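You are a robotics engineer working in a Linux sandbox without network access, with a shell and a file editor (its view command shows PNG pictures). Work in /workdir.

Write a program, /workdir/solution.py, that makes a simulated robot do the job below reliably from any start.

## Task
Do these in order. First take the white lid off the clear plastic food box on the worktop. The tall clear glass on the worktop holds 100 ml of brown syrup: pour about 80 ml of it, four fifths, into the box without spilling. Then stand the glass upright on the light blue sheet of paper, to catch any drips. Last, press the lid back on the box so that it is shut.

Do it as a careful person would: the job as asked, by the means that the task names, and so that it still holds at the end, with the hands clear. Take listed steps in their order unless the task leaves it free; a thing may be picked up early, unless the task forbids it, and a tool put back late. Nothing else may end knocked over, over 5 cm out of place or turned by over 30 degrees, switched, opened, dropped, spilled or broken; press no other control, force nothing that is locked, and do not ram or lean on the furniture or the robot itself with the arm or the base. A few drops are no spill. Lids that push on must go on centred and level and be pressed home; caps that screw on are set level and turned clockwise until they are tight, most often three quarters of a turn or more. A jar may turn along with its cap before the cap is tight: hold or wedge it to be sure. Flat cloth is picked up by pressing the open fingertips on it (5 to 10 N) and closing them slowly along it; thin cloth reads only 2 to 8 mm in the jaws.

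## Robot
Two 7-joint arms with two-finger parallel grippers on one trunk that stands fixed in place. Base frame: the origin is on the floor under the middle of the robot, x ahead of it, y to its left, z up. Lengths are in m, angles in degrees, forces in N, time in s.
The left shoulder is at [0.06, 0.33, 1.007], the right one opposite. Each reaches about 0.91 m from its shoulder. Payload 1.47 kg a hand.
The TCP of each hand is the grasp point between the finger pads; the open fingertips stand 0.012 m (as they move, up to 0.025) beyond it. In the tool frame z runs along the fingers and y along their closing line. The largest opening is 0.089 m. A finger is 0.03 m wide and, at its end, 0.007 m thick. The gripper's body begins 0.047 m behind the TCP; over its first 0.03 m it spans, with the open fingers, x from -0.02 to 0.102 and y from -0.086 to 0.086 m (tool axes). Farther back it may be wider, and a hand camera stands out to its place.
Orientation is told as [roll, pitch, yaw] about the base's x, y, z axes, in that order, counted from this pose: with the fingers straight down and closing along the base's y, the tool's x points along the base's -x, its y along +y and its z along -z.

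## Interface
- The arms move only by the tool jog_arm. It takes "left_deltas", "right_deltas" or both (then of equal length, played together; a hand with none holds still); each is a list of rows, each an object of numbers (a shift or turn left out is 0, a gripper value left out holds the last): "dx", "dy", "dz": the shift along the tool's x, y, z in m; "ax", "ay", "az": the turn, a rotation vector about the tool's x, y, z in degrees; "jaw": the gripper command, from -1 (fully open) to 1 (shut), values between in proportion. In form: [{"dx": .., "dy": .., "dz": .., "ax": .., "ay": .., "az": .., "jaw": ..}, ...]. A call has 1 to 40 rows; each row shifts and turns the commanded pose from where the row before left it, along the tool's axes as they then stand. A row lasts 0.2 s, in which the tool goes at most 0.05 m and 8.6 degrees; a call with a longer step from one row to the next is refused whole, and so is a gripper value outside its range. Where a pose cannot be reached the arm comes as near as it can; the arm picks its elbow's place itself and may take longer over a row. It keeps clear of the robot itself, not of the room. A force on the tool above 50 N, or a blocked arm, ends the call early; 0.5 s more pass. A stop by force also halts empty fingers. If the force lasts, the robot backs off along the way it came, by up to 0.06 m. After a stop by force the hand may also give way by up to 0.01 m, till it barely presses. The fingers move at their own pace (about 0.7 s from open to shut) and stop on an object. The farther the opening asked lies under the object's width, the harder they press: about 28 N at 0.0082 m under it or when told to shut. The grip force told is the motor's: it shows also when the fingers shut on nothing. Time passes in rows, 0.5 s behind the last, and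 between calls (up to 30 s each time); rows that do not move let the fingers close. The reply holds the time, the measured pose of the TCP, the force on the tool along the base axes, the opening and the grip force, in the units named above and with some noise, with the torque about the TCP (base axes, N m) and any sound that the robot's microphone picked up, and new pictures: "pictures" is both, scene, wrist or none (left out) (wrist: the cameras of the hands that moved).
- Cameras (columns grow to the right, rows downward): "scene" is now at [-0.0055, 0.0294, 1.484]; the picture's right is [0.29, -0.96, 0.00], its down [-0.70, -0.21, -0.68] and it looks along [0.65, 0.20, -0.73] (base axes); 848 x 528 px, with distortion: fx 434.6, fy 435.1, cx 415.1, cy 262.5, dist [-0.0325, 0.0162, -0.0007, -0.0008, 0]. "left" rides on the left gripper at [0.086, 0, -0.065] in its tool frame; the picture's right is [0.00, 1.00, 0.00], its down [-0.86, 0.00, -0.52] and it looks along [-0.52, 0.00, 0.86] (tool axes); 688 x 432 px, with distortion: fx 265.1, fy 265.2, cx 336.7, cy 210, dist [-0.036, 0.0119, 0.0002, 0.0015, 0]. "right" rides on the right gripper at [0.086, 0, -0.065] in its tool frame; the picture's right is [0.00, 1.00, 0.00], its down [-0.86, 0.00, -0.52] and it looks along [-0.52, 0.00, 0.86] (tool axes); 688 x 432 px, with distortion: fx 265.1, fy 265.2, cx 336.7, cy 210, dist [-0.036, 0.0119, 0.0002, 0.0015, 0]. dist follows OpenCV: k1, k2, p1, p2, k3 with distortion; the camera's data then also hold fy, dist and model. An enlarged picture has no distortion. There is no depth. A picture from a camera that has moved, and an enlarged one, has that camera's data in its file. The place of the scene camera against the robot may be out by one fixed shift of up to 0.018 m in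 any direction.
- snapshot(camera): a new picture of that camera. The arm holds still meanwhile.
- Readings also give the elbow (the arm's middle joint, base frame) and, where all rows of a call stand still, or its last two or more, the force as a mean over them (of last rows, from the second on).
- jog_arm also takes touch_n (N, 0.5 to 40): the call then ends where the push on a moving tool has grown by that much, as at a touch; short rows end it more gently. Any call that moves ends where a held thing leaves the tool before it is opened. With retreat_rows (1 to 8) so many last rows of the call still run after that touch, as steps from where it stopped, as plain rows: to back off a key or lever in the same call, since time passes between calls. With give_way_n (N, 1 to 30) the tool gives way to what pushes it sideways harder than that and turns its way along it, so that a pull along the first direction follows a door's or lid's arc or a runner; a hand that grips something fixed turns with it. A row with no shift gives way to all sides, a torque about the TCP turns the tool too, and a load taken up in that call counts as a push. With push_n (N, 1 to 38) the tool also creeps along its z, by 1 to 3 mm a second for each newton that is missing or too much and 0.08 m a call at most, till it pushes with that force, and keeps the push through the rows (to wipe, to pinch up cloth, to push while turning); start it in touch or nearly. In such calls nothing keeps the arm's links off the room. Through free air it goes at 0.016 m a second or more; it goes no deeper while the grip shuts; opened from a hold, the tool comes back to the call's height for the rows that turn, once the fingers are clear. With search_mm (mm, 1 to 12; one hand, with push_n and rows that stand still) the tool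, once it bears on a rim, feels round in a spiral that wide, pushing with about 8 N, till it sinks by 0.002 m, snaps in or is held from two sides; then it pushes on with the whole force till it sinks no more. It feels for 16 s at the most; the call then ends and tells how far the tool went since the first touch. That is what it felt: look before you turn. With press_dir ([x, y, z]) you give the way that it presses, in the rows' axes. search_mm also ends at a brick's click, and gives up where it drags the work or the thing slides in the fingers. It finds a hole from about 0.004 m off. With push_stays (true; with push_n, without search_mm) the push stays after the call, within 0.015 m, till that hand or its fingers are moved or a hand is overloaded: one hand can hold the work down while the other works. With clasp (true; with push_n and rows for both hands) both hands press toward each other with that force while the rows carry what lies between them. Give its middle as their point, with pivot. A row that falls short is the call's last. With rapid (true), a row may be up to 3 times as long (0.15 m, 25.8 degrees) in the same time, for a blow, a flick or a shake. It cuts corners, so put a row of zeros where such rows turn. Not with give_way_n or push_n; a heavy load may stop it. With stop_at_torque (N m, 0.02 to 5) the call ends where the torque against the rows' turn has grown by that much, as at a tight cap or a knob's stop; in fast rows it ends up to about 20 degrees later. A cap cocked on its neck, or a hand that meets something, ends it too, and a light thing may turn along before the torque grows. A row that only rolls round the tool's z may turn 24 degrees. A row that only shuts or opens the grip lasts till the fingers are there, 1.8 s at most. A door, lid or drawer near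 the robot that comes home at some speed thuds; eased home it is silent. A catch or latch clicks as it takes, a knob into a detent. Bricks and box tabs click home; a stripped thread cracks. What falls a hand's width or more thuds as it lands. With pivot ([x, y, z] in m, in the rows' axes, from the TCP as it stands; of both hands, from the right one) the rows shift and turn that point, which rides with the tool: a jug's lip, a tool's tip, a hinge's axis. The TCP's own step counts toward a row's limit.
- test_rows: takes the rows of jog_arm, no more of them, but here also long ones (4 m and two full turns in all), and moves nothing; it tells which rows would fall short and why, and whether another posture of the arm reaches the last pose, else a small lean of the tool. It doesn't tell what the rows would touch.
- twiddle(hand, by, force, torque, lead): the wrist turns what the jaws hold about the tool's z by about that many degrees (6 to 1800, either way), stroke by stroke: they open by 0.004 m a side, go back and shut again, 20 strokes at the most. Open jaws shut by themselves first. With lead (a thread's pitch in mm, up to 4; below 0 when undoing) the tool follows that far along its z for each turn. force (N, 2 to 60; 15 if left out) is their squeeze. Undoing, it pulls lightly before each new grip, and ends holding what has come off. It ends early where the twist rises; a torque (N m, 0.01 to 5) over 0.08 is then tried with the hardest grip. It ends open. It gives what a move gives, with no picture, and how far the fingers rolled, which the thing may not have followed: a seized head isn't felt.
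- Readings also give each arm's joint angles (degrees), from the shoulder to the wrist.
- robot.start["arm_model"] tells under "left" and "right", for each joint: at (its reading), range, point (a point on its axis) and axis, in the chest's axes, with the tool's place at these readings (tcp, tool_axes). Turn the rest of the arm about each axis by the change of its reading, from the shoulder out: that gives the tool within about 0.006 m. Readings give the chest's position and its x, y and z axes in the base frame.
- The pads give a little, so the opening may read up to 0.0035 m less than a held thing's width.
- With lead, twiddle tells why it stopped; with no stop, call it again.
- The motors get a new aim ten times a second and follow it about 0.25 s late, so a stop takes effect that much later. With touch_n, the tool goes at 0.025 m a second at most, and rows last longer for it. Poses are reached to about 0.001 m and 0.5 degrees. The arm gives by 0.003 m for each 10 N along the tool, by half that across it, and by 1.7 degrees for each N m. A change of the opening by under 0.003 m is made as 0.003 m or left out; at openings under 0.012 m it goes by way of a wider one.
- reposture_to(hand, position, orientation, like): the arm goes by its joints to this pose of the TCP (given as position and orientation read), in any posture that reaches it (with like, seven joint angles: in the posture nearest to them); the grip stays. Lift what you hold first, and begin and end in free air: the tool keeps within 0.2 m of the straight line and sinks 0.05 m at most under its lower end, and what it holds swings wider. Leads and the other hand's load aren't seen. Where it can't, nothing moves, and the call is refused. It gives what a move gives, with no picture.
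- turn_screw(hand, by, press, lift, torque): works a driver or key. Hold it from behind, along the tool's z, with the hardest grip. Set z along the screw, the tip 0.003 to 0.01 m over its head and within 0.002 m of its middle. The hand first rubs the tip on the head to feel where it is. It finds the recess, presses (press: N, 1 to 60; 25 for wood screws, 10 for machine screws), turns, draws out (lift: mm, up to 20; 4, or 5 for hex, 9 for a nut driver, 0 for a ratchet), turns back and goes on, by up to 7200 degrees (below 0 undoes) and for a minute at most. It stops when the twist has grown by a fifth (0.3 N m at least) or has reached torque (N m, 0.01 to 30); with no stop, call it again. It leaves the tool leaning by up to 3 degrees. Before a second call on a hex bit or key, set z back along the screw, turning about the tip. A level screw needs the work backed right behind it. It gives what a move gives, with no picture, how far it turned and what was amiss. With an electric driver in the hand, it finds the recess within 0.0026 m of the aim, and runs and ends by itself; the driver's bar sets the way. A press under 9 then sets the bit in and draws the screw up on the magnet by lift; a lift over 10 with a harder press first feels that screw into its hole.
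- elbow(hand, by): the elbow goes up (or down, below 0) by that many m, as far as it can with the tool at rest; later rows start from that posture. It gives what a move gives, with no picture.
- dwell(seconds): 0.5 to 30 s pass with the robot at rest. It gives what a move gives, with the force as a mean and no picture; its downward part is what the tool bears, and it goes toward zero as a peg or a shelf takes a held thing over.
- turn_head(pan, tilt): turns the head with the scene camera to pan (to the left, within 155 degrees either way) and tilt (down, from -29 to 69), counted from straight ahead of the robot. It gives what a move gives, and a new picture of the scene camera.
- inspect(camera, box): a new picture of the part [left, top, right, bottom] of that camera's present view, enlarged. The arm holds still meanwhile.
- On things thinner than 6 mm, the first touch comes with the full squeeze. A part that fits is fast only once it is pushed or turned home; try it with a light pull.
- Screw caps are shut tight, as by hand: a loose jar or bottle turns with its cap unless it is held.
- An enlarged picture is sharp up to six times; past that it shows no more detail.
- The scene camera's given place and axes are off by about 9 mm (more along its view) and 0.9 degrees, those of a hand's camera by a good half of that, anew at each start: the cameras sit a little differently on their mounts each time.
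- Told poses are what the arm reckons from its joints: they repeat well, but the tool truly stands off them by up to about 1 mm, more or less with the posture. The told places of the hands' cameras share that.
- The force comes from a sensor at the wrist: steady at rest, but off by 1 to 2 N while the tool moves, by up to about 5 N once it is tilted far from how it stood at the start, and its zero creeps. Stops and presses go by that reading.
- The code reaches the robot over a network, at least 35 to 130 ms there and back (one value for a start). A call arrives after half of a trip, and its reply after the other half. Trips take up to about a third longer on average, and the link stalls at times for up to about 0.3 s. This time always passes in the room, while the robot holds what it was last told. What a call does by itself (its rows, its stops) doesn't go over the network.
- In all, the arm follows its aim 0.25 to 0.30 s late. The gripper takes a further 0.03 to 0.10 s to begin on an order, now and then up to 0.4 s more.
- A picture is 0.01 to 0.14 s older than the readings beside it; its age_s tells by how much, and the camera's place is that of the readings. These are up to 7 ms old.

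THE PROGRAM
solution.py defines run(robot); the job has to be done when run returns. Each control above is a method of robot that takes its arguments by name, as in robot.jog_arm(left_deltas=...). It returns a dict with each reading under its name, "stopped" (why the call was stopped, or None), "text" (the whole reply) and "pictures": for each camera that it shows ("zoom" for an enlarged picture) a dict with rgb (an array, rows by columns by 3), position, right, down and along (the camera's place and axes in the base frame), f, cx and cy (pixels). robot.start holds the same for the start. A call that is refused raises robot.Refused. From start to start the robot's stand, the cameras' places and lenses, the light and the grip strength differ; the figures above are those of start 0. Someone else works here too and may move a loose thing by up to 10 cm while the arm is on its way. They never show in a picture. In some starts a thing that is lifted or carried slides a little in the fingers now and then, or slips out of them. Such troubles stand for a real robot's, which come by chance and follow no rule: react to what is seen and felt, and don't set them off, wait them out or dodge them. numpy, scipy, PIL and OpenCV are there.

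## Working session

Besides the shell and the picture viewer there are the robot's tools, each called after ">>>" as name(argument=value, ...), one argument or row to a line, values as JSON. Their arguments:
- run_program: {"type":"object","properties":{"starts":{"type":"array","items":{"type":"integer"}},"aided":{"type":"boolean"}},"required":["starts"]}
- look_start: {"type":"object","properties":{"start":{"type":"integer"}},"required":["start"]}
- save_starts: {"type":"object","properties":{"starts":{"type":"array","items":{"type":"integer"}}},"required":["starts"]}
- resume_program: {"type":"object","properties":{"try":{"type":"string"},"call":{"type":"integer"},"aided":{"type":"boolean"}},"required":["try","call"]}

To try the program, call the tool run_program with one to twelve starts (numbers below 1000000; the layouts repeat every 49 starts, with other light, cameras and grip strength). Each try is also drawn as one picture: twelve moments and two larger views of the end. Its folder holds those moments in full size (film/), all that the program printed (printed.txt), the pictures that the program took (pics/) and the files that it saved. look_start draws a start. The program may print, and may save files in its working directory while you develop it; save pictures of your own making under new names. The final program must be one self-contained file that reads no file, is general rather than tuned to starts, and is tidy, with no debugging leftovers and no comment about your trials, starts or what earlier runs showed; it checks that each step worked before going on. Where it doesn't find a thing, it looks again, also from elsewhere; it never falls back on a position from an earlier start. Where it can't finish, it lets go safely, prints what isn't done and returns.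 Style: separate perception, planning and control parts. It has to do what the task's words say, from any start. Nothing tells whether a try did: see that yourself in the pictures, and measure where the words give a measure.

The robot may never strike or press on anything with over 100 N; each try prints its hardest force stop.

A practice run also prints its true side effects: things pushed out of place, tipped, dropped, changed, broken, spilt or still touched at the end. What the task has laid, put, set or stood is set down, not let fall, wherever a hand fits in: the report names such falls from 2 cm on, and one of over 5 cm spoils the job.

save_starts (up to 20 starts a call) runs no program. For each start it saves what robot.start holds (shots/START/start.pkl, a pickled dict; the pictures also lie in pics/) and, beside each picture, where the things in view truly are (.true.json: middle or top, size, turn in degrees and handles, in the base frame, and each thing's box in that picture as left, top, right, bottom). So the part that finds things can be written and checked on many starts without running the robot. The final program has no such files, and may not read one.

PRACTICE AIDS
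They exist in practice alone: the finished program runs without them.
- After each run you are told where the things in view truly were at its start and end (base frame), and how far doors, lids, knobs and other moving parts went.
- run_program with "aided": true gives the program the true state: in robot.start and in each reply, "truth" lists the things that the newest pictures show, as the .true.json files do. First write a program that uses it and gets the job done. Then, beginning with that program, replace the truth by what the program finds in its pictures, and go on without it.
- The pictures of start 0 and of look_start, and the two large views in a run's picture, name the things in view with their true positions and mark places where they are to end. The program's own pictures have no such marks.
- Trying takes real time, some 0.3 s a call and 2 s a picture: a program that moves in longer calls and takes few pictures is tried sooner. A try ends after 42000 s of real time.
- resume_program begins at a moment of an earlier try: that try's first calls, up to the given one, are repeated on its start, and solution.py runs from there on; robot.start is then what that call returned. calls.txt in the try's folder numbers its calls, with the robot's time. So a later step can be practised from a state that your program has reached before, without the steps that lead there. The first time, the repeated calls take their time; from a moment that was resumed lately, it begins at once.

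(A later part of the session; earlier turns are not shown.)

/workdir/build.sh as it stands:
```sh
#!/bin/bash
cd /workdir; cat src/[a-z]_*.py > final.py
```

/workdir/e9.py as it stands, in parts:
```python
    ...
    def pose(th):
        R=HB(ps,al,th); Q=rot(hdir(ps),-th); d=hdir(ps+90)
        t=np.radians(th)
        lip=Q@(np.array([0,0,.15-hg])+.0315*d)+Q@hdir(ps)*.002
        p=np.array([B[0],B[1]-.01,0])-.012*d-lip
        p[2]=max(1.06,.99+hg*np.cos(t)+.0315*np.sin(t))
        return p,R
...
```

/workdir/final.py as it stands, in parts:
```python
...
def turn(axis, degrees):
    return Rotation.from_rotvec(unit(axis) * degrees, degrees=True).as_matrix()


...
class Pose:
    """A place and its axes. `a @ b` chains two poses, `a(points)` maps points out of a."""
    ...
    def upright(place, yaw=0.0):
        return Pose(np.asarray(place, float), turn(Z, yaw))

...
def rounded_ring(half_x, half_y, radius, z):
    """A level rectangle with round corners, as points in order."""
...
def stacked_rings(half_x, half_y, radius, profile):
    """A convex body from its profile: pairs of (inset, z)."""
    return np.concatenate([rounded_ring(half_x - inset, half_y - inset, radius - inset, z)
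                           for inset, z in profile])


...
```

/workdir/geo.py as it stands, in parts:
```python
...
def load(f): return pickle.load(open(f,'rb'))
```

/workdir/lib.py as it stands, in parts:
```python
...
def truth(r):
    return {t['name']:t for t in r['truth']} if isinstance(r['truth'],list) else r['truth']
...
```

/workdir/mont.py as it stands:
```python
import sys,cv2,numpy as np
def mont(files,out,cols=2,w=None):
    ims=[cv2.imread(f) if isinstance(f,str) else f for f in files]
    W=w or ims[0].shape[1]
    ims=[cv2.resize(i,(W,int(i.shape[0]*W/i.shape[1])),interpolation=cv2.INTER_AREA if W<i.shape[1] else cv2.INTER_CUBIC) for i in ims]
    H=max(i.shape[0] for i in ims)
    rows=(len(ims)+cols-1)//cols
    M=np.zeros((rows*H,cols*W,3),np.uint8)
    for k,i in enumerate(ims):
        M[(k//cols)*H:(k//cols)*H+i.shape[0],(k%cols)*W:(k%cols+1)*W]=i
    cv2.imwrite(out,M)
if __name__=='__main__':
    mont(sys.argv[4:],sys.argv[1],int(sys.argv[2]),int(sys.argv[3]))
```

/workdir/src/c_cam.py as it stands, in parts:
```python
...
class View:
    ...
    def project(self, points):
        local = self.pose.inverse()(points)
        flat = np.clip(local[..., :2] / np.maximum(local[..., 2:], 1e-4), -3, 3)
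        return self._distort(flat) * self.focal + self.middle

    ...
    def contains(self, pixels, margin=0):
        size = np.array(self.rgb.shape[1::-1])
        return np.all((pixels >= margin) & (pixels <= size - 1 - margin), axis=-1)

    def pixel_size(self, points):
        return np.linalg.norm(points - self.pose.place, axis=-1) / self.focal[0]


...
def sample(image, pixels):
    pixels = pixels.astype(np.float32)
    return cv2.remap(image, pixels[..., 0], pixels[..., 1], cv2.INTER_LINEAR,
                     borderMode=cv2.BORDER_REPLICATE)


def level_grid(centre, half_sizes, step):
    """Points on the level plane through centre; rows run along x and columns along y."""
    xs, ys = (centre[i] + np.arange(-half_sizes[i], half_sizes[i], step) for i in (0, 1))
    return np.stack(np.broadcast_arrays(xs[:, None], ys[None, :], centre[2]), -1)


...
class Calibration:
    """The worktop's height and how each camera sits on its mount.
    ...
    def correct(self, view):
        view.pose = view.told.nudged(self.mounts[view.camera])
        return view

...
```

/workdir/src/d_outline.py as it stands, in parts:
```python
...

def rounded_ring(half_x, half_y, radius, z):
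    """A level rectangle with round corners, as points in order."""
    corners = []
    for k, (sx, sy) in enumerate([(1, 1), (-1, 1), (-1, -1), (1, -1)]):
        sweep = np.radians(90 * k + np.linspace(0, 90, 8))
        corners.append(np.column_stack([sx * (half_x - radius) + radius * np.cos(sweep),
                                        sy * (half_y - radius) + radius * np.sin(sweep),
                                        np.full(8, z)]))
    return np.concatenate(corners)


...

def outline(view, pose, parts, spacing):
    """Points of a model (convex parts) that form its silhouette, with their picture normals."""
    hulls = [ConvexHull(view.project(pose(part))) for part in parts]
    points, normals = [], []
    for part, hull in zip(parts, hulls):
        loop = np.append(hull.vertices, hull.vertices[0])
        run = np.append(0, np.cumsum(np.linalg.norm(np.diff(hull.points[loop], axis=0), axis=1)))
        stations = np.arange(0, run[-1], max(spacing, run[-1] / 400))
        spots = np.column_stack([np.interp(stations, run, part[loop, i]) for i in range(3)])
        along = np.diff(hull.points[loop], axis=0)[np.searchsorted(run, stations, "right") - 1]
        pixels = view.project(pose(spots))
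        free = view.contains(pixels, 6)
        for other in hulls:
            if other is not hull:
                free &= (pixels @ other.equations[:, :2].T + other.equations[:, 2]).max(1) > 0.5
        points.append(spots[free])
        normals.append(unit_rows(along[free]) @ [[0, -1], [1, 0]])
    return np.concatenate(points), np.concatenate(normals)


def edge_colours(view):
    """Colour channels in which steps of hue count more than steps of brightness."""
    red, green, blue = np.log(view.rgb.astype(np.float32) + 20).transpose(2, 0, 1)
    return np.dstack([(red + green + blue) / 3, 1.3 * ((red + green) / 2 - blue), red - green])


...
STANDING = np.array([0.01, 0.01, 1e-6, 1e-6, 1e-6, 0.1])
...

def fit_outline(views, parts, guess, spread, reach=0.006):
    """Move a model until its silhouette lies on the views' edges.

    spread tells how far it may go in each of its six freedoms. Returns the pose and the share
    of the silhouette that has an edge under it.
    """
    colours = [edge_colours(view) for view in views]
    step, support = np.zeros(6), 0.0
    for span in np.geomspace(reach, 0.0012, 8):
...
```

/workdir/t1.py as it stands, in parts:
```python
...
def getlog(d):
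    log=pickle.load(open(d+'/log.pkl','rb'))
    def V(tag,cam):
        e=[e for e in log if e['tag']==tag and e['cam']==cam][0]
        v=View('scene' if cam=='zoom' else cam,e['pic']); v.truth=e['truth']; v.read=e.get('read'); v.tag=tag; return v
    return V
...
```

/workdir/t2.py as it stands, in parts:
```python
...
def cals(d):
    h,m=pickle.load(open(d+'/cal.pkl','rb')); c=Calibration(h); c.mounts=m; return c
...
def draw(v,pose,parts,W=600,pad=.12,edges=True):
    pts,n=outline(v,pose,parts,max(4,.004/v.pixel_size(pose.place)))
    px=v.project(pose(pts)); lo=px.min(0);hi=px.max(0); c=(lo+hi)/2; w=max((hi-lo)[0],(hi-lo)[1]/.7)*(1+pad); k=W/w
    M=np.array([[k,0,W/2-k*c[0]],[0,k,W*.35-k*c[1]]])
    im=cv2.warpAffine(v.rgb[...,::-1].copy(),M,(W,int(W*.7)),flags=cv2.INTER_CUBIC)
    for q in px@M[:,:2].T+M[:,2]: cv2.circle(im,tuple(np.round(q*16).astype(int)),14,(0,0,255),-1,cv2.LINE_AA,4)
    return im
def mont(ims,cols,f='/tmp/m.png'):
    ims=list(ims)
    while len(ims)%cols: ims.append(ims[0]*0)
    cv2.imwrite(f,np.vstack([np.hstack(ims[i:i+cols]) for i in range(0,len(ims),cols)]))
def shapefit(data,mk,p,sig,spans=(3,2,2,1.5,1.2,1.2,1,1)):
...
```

View /tmp/m.png

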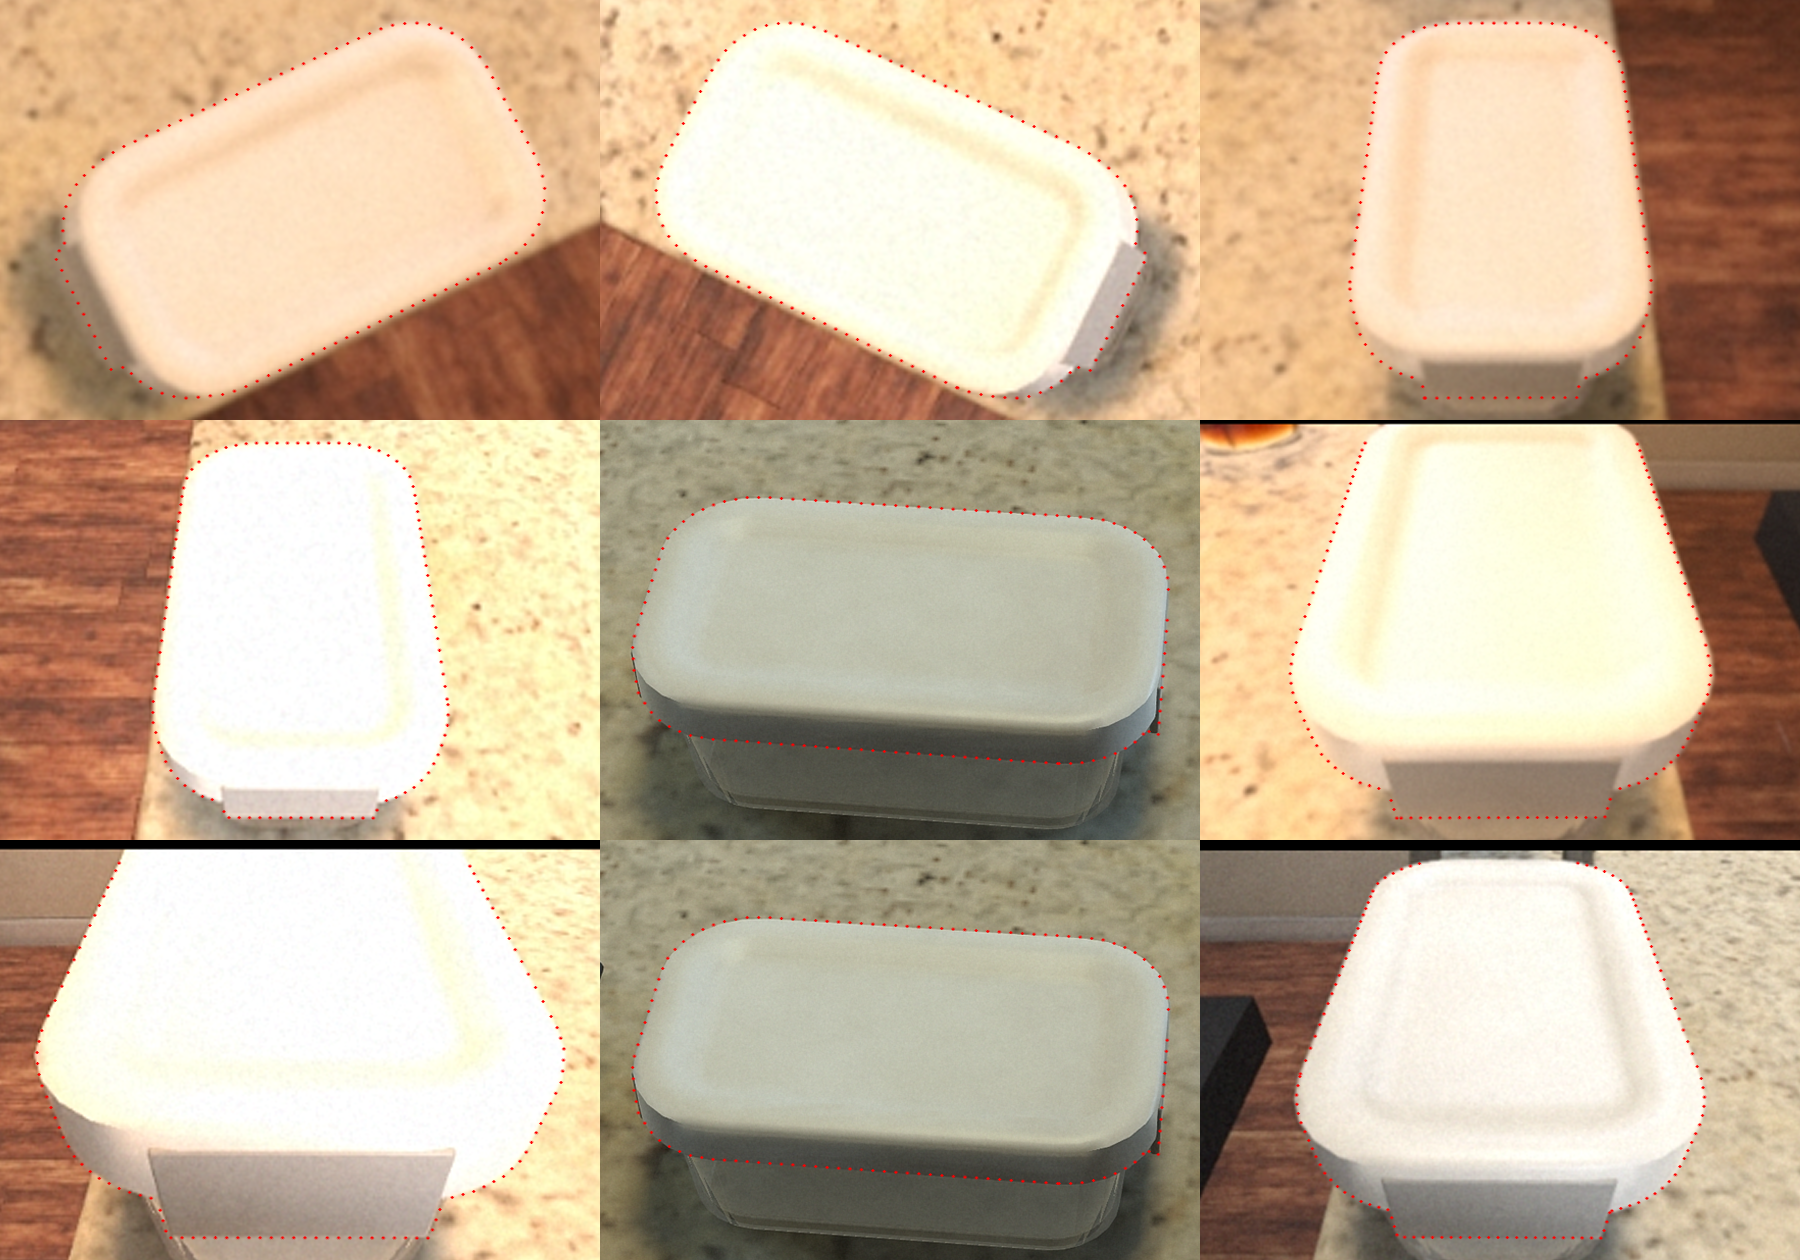

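```bash
cd /workdir && cat > t3.py <<'EOF'
from t2 import *
def boxparts(p):
    a,b,r,zt,zf,a1,b1,r1,a0,b0,r0,zb=p/1000
    return [stacked_rings(b,a,r,[(0,zf),(0,zt)]),np.concatenate([rounded_ring(b1,a1,r1,zf),rounded_ring(b0,a0,r0,zb),rounded_ring(b0-.003,a0-.003,r0-.003,0)])]
if __name__=='__main__':
    data=[]
    for d in sys.argv[1:]:
        V=getlog(d); cal=cals(d)
        v=V('open','zoom')
        L=np.array(v.truth['food box']['centre']); L[2]=cal.height
        data+=[(cal.correct(v),Pose.upright(L)),(cal.correct(V('open','right')),Pose.upright(L))]
    p=np.array([81,45,26.5,61,57,77.5,41.5,23,73,37,19,3.])
    p=shapefit(data,boxparts,p,np.array([1,1,3,.3,2,2,2,3,3,3,3,2]),spans=(4,3,2,2,1.5,1.2,1.2,1,1))
    mont([draw(v,pose,boxparts(p)) for v,pose in data[0:12:2]+data[1:6:2]],3)
EOF
python t3.py runs/023_start*
```

```text
[80.93 43.54 26.95 60.85 57.   77.16 41.23 23.   71.52 36.21 20.72  2.36] med 0.3641365654612122
```

View /tmp/m.png

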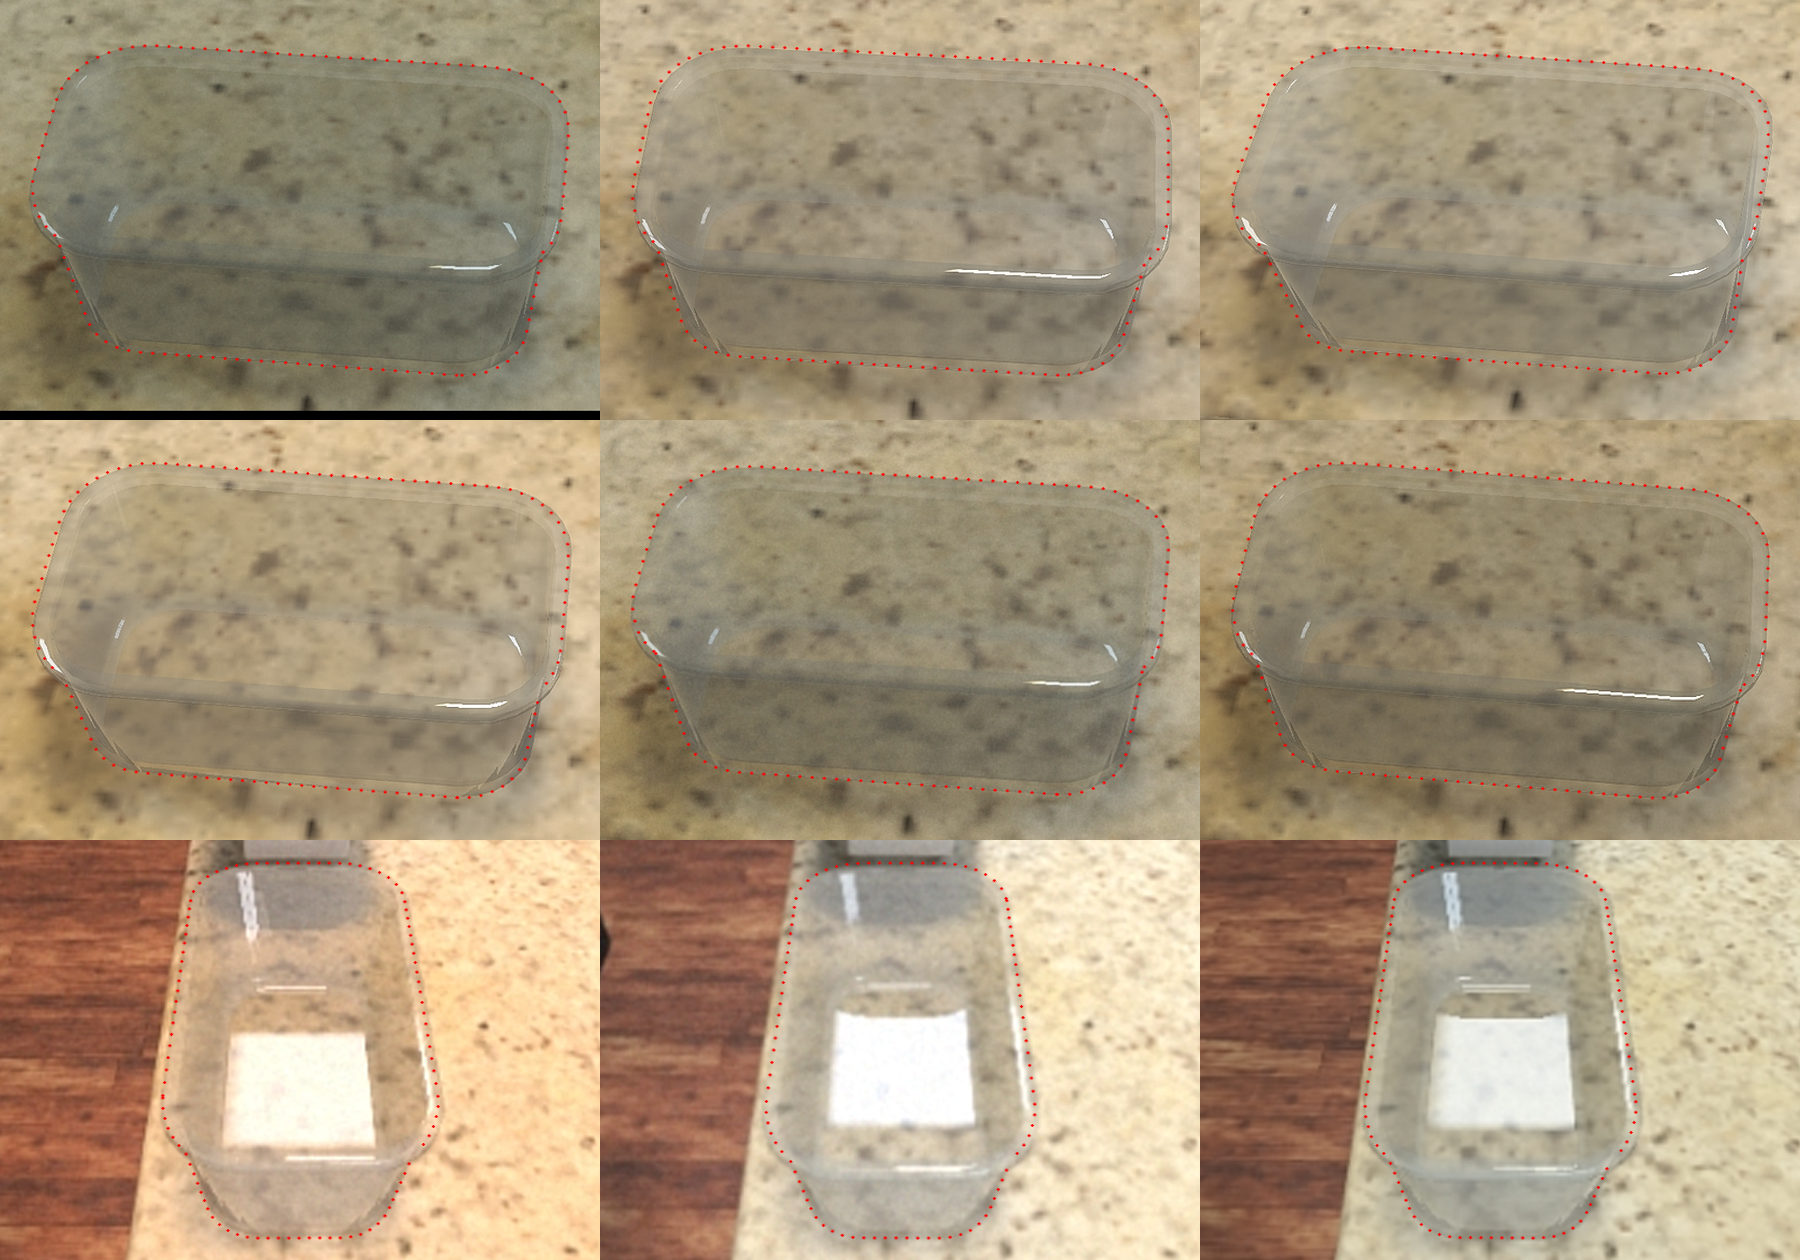

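```bash
cd /workdir && cat > t3b.py <<'EOF'
from t2 import *
def boxparts(p):
    a,r,zf,zm,i,a1,a0,r0,zb=p/1000
    return [stacked_rings(a-.036,a,r,[(0,zf),(0,zm),(i,.061)]),np.concatenate([rounded_ring(a1-.036,a1,.023,zf),rounded_ring(a0-.0355,a0,r0,zb),rounded_ring(a0-.0385,a0-.003,r0-.003,0)])]
if __name__=='__main__':
    data=[]
    for d in sys.argv[1:]:
        V=getlog(d); cal=cals(d)
        v=V('open','zoom')
        L=np.array(v.truth['food box']['centre']); L[2]=cal.height
        data+=[(cal.correct(v),Pose.upright(L)),(cal.correct(V('open','right')),Pose.upright(L))]
    p=np.array([81,26.5,55,58,2,77.5,71.5,20,3.])
    p=shapefit(data,boxparts,p,np.array([.3,3,2,2,1,2,2,3,2]),spans=(3,2,2,1.5,1.2,1.2,1,1))
    mont([draw(v,pose,boxparts(p),900) for v,pose in data[2:6:2]],2)
EOF
python t3b.py runs/023_start*
```

```text
[81.07 25.98 55.08 58.98  1.89 77.3  71.59 21.06  2.19] med 0.3086803791715899
```

View /tmp/m.png

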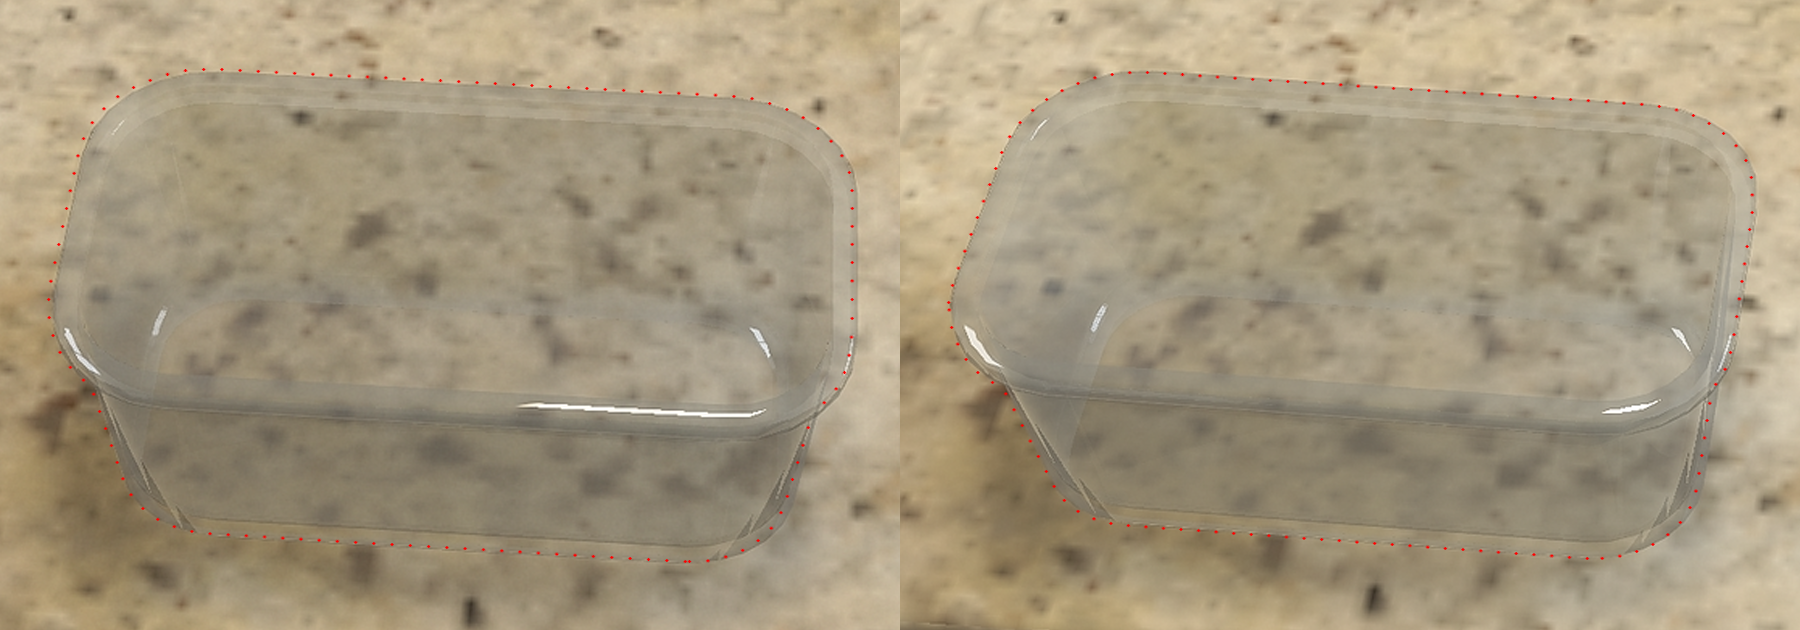

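```bash
cd /workdir/runs/015_start4 && python ../../mont.py /tmp/m.png 3 620 r4.png q0.png q1.png q3.png q11.png u0.png u2.png p2.png p11.png; grep -E "^[0-9]+ |^\[" printed.txt | cut -c1-100; cat calls.txt | sed -n 18,34p
```

```text
[-0.5, 1.9, 0.8]
[-0.4, 2.3, -3.2]
1 61.5 [-0.9, 3.3, -2.4] [-0.13, 0.21, -0.4]
2 62.8 [-1.0, 3.3, -2.2] [-0.13, 0.21, -0.4]
3 64.0 [-1.0, 3.3, -2.2] [-0.13, 0.21, -0.41]
4 65.2 [-1.0, 3.3, -2.3] [-0.12, 0.2, -0.41]
5 66.5 [-1.0, 3.4, -2.2] [-0.13, 0.21, -0.41]
6 67.7 [-0.9, 3.3, -2.2] [-0.13, 0.2, -0.39]
7 70.4 [-0.9, 3.3, -2.2] [-0.13, 0.2, -0.4]
8 73.1 [-0.9, 3.3, -2.2] [-0.13, 0.21, -0.4]
9 75.9 [-0.9, 3.3, -2.2] [-0.13, 0.21, -0.4]
10 78.6 [-0.9, 3.4, -2.3] [-0.13, 0.2, -0.41]
11 81.3 [-1.0, 3.3, -2.3] [-0.12, 0.2, -0.41]
[-0.8, 2.2, -2.6]
[-0.8, 2.2, -2.6]
[-0.9, 2.3, -2.6]
18 26.4 s snapshot
19 27.8 s jog_arm
20 27.9 s snapshot
21 29.3 s jog_arm
22 29.3 s snapshot
23 29.4 s snapshot
24 29.5 s inspect
25 29.6 s snapshot
26 29.7 s snapshot
27 32.3 s jog_arm
28 32.3 s snapshot
29 33.3 s jog_arm
30 34.7 s jog_arm
31 34.8 s snapshot
32 36.0 s jog_arm
33 36.1 s snapshot
34 40.5 s reposture_to
```

View /tmp/m.png

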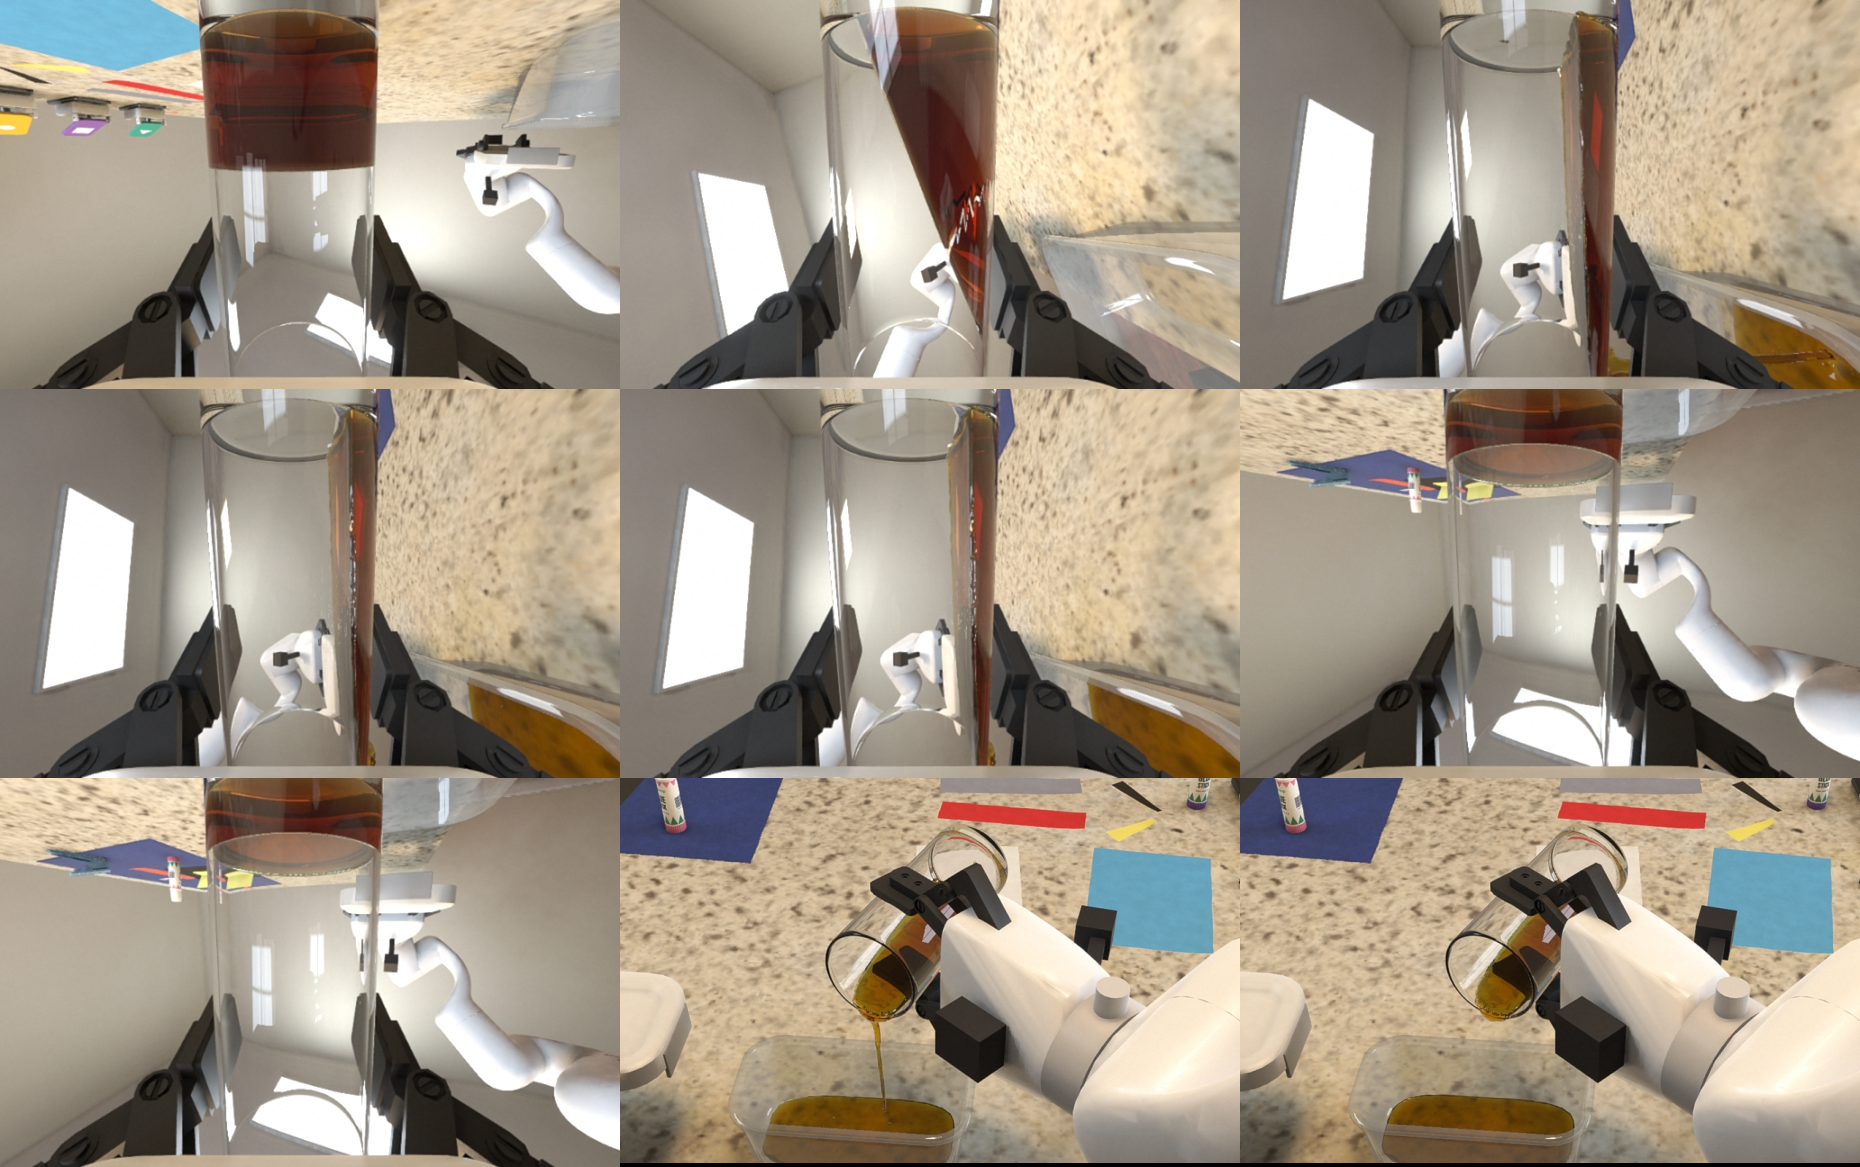

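```bash
cd /workdir && cat > src/b_things.py <<'EOF'
# ======================================================================================
# The things
# ======================================================================================
# Box and lid share one frame: its origin is under the middle of the shut box, and y runs
# along the long sides. The glass's origin is the middle of its foot.

def rounded_ring(half_x, half_y, radius, z):
    """A level rectangle with round corners, as points in order."""
    corners = []
    for k, (sx, sy) in enumerate([(1, 1), (-1, 1), (-1, -1), (1, -1)]):
        sweep = np.radians(90 * k + np.linspace(0, 90, 8))
        corners.append(np.column_stack([sx * (half_x - radius) + radius * np.cos(sweep),
                                        sy * (half_y - radius) + radius * np.sin(sweep),
                                        np.full(8, z)]))
    return np.concatenate(corners)


@dataclass(frozen=True)
class Shape:
    """A thing made of convex parts; top is its upper edge."""
    top: np.ndarray
    parts: tuple

    @staticmethod
    def stacked(half_x, half_y, radius, profile, *more_parts):
        """A rounded body from its profile, pairs of (inset, z) from the bottom up."""
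        rings = [rounded_ring(half_x - inset, half_y - inset, radius - inset, z)
                 for inset, z in profile]
        return Shape(rings[2], (np.concatenate(rings), *more_parts))


BOX_RIM = 0.061
BOX_GRIP_WIDTH = 0.079
BOX = Shape.stacked(
    0.045, 0.081, 0.026, [(0, 0.055), (0, 0.059), (0.0019, BOX_RIM)],
    np.concatenate([rounded_ring(0.0413, 0.0773, 0.023, 0.055),
                    rounded_ring(0.0361, 0.0716, 0.021, 0.0022),
                    rounded_ring(0.0331, 0.0686, 0.018, 0.0)]))

LID_SKIRT = 0.051
LID_HOLLOW = 0.064
TAB_WIDTH = 0.0505
LID = Shape.stacked(
    0.0491, 0.085, 0.0303, [(0, LID_SKIRT), (0, 0.0642), (0.0008, 0.0664), (0.0043, 0.068)],
    *(np.array(list(itertools.product((-TAB_WIDTH / 2, TAB_WIDTH / 2),
                                      (end * 0.0822, end * 0.0852), (0.0412, 0.055))))
      for end in (-1, 1)))

GLASS_HEIGHT = 0.15
GLASS_RADIUS = 0.0315
GLASS_FLOOR = 0.01
SYRUP_RADIUS = 0.03
PAPER_AREA = 0.152 * 0.114


EOF
python - <<'EOF'
s=open('/workdir/src/d_outline.py').read()
i=s.index('def rounded_ring'); j=s.index('def outline(')
s=s[:i]+s[j:]
s=s.replace('def outline(view, pose, parts, spacing):\n    """Points of a model (convex parts) that form its silhouette, with their picture normals."""\n    hulls = [ConvexHull(view.project(pose(part))) for part in parts]','def silhouette(view, shape, pose, spacing):\n    """The points of a shape that form its outline in a view, with their picture normals."""\n    hulls = [ConvexHull(view.project(pose(part))) for part in shape.parts]').replace('zip(parts, hulls)','zip(shape.parts, hulls)')
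s=s.replace('def fit_outline(views, parts, guess','def fit_shape(views, shape, guess').replace('outline(view, pose, parts, spacing)','silhouette(view, shape, pose, spacing)')
s+='''def search_shape(views, shape, centre, half_sizes):
    """Likely poses of a colourless thing standing on the yellowish worktop, best first."""
    step = 0.003
    grid = level_grid(centre + Z * shape.top[0, 2], np.add(half_sizes, 0.1), step)
    maps = []
    for view in views:
        pixels = view.project(grid)
        tint = cv2.GaussianBlur(edge_colours(view)[..., 1], (0, 0),
                                0.4 * step / view.pixel_size(centre))
        tint, seen = sample(tint, pixels), view.contains(pixels)
        if seen.any():
            tint = np.minimum(tint, np.percentile(tint[seen], 70))
            maps.append([np.clip(cv2.Sobel(tint, -1, *order), -0.3, 0.3) * seen
                         for order in ((0, 1), (1, 0))])
    if not maps:
        return []
    slopes = np.mean(maps, axis=0).astype(np.float32)
    yaws = np.arange(-90, 90, 4.0)
    scores = []
    for yaw in yaws:
        corners = (shape.top @ turn(Z, yaw).T)[:, :2] / step + 35
        stamp = np.zeros((71, 71), np.uint8)
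        cv2.fillConvexPoly(stamp, np.int32(corners[:, ::-1] * 16), 255, cv2.LINE_AA, 4)
        stamp = cv2.GaussianBlur(stamp.astype(np.float32) / 255, (0, 0), 0.8)
        scores.append(-sum(cv2.filter2D(slope, -1, cv2.Sobel(stamp, -1, *order))
                           for slope, order in zip(slopes, ((0, 1), (1, 0)))))
    scores = np.array(scores)
    best = scores.max(0) * np.all(np.abs(grid - centre)[..., :2] <= half_sizes, axis=-1)
    cells = np.argwhere((best == ndimage.maximum_filter(best, 13)) & (best > 0))
    cells = sorted(map(tuple, cells), key=lambda cell: -best[cell])[:5]
    return [Pose.upright([*grid[cell][:2], centre[2]], yaws[scores[:, cell[0], cell[1]].argmax()])
            for cell in cells]


def find_shape(views, shape, centre, half_sizes):
    """The pose of a shape standing within half_sizes of centre, and its outline's support."""
    fits = [fit_shape(views, shape, guess, STANDING)
            for guess in search_shape(views, shape, np.asarray(centre), half_sizes)]
    return max(fits, key=lambda fit: fit[1], default=(None, 0.0))


'''
open('/workdir/src/d_outline.py','w').write(s)
EOF
./build.sh; cat > t4.py <<'EOF'
from t1 import *
def cals(d):
    h,m=pickle.load(open(d+'/cal.pkl','rb')); c=Calibration(h); c.mounts=m; return c
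def err(f,t):
    p,s=f
    if p is None: return 'None'
    c=np.array(t['centre']); q=p(np.array([0,0,{'lid':.0595,'food box':.0305}[t['name']]]))
    return f"({(q[0]-c[0])*1e3:.1f},{(q[1]-c[1])*1e3:.1f},{(q[2]-c[2])*1e3:.1f},y{p.yaw-t['yaw']-90:.1f},t{p.tilt:.1f}/{t['tilt']},s{s:.2f})"
def draw(v,pose,shape,W=600,pad=.12):
    pts,n=silhouette(v,shape,pose,max(4,.004/v.pixel_size(pose.place)))
    px=v.project(pose(pts)); lo=px.min(0);hi=px.max(0); c=(lo+hi)/2; w=max((hi-lo)[0],(hi-lo)[1]/.7)*(1+pad); k=W/w
    M=np.array([[k,0,W/2-k*c[0]],[0,k,W*.35-k*c[1]]])
    im=cv2.warpAffine(v.rgb[...,::-1].copy(),M,(W,int(W*.7)),flags=cv2.INTER_CUBIC)
    for q in px@M[:,:2].T+M[:,2]: cv2.circle(im,tuple(np.round(q*16).astype(int)),14,(0,0,255),-1,cv2.LINE_AA,4)
    return im
def mont(ims,cols,f='/tmp/m.png'):
    ims=list(ims)
    while len(ims)%cols: ims.append(ims[0]*0)
    cv2.imwrite(f,np.vstack([np.hstack(ims[i:i+cols]) for i in range(0,len(ims),cols)]))
if __name__=='__main__':
  for d in sys.argv[1:]:
    V=getlog(d); cal=cals(d); C=lambda *a:cal.correct(V(*a)); raw=Calibration(cal.height+.012)
    T=V('mid','scene').truth; print(d); t=time.time()
    vs=[raw.correct(V('start','left')),raw.correct(V('start','right')),raw.correct(V('head','scene'))]
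    print('  raw cands',[np.round((p.place-T['lid']['centre'])[:2]*1000).tolist() for p in search_shape(vs,LID,np.array([.6,0,raw.height]),(.35,.5))])
    vs=[C('mid','left'),C('mid','right'),C('mid','scene')]
    cands=search_shape(vs,LID,np.array([.6,0,cal.height]),(.35,.5))
    print('  mid',[err(fit_shape(vs,LID,g,STANDING),T['lid']) for g in cands[:3]],round(time.time()-t,1))
    L=fit_shape(vs,LID,cands[0],STANDING)[0]
    print('  single',[k+':'+c+err(fit_shape([C(k,c)],LID,L,STANDING),T['lid']) for k,c in(('hover','left'),('hover','right'),('pre','left'),('pre','right'),('pre','zoom'))])
    T=V('open','zoom').truth
    for vs in([C('open','zoom')],[C('open','right')],[C('open','scene')]):
        cands=search_shape(vs,BOX,L.place+[.05,-.04,0],(.12,.12))
        print('  box',[err(fit_shape(vs,BOX,g,STANDING),T['food box']) for g in cands[:3]])
EOF
python t4.py runs/023_start[0126] | tr -d "' "
```

```text
runs/023_start0
rawcands[[-14.0,-4.0],[301.0,188.0],[211.0,-199.0],[268.0,179.0],[217.0,-223.0]]
mid[(-1.5,0.9,0.2,y-0.0,t0.0/0,s0.31),(-35.8,-32.7,0.2,y84.9,t0.0/0,s0.22),(-33.9,25.2,0.2,y-84.1,t0.0/0,s0.21)]1.3
single[hover:left(-0.2,-0.1,0.2,y0.0,t0.0/0,s0.73),hover:right(0.3,0.1,0.2,y-0.0,t0.0/0,s0.96),pre:left(-0.2,-0.0,0.2,y0.1,t0.0/0,s0.93),pre:right(0.6,0.3,0.2,y-0.2,t0.0/0,s0.77),pre:zoom(-0.4,-0.2,0.2,y0.0,t0.0/0,s1.00)]
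box[(0.3,0.4,0.2,y0.0,t0.0/0,s0.98),(-66.2,7.0,0.2,y4.9,t0.0/0,s0.32),(-34.1,-31.1,0.2,y84.7,t0.0/0,s0.32)]
box[(0.8,0.3,0.2,y-0.3,t0.0/0,s0.83),(0.8,72.8,0.2,y4.9,t0.0/0,s0.18),(43.6,73.9,0.2,y88.4,t0.0/0,s0.44)]
box[(1.2,0.2,0.2,y1.0,t0.0/0,s0.61),(171.8,-61.2,0.2,y-81.8,t0.0/0,s0.29),(2.0,48.3,0.2,y-8.5,t0.0/0,s0.37)]
runs/023_start1
rawcands[[0.0,4.0],[228.0,-182.0],[465.0,271.0],[297.0,142.0],[417.0,184.0]]
mid[(-0.7,-0.4,0.4,y0.2,t0.0/0,s0.75),(-36.5,31.6,0.4,y-84.9,t0.0/0,s0.28),(-36.1,-32.5,0.4,y83.6,t0.0/0,s0.19)]1.3
single[hover:left(-0.5,-1.3,0.4,y0.0,t0.0/0,s0.90),hover:right(-0.2,-0.6,0.4,y0.1,t0.0/0,s0.98),pre:left(-0.4,-0.6,0.4,y-0.0,t0.0/0,s0.98),pre:right(-0.1,-0.3,0.4,y0.1,t0.0/0,s1.00),pre:zoom(-0.4,-0.7,0.4,y0.0,t0.0/0,s1.00)]
box[(-0.5,-1.1,0.4,y0.0,t0.0/0,s0.98),(-63.0,7.5,0.4,y3.4,t0.0/0,s0.25),(-0.6,-40.7,0.4,y0.0,t0.0/0,s0.37)]
box[(-1.3,-0.8,0.4,y2.0,t0.0/0,s0.68),(1.1,78.5,0.4,y-1.6,t0.0/0,s0.25),(-0.4,-94.8,0.4,y3.0,t0.0/0,s0.41)]
box[(0.7,-0.7,0.4,y0.5,t0.0/0,s0.59),(173.2,-55.5,0.4,y-86.3,t0.0/0,s0.47),(-2.7,-34.1,0.4,y4.0,t0.0/0,s0.41)]
runs/023_start2
rawcands[[3.0,3.0],[297.0,147.0],[324.0,162.0],[369.0,183.0],[453.0,246.0]]
mid[(-0.2,0.4,0.2,y0.8,t0.0/0,s0.34),(-36.6,31.6,0.2,y-82.1,t0.0/0,s0.19),(235.6,-217.5,0.2,y84.8,t0.0/0,s0.36)]1.3
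single[hover:left(0.5,-0.4,0.2,y0.3,t0.0/0,s0.86),hover:right(1.5,-0.1,0.2,y-0.0,t0.0/0,s0.96),pre:left(0.1,0.0,0.2,y0.2,t0.0/0,s0.94),pre:right(1.2,-0.1,0.2,y-0.0,t0.0/0,s0.96),pre:zoom(0.4,-0.4,0.2,y0.1,t0.0/0,s1.00)]
box[(0.4,-0.1,0.2,y-0.2,t0.0/0,s0.91),(-62.2,4.4,0.2,y4.6,t0.0/0,s0.27),(-35.3,-34.9,0.2,y-92.2,t0.0/0,s0.47)]
box[(-1.3,-0.8,0.2,y-0.4,t0.0/0,s0.74),(0.2,76.4,0.2,y2.1,t0.0/0,s0.24),(2.7,50.8,0.2,y-5.1,t0.0/0,s0.32)]
box[(-3.5,-0.2,0.2,y-6.7,t0.0/0,s0.46),(169.0,-66.2,0.2,y-85.1,t0.0/0,s0.37),(-59.1,0.1,0.2,y6.0,t0.0/0,s0.27)]
runs/023_start6
rawcands[[-18.0,-8.0],[225.0,-185.0],[273.0,409.0],[309.0,199.0],[399.0,154.0]]
mid[(-0.3,-0.3,0.3,y-0.1,t0.0/0,s0.68),(480.5,257.7,0.3,y5.4,t0.0/0,s0.20),(-36.5,29.1,0.3,y-80.2,t0.0/0,s0.16)]1.3
single[hover:left(-0.1,-0.7,0.3,y0.4,t0.0/0,s0.62),hover:right(0.0,-0.1,0.3,y0.0,t0.0/0,s0.97),pre:left(-0.4,-0.3,0.3,y-0.2,t0.0/0,s0.68),pre:right(0.5,0.1,0.3,y0.0,t0.0/0,s0.98),pre:zoom(-0.2,-0.5,0.3,y0.0,t0.0/0,s1.00)]
box[(0.0,-0.3,0.3,y0.2,t0.0/0,s0.98),(-63.7,9.6,0.3,y3.3,t0.0/0,s0.33),(-18.3,-36.4,0.3,y-90.0,t0.0/0,s0.25)]
box[(-1.2,-0.8,0.3,y2.3,t0.0/0,s0.64),(-1.7,76.6,0.3,y2.0,t0.0/0,s0.20),(39.8,77.3,0.3,y89.6,t0.0/0,s0.34)]
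box[(1.4,-0.3,0.3,y0.5,t0.0/0,s0.63),(167.6,-55.5,0.3,y-86.4,t0.0/0,s0.40),(-61.5,1.8,0.3,y5.3,t0.0/0,s0.33)]
```

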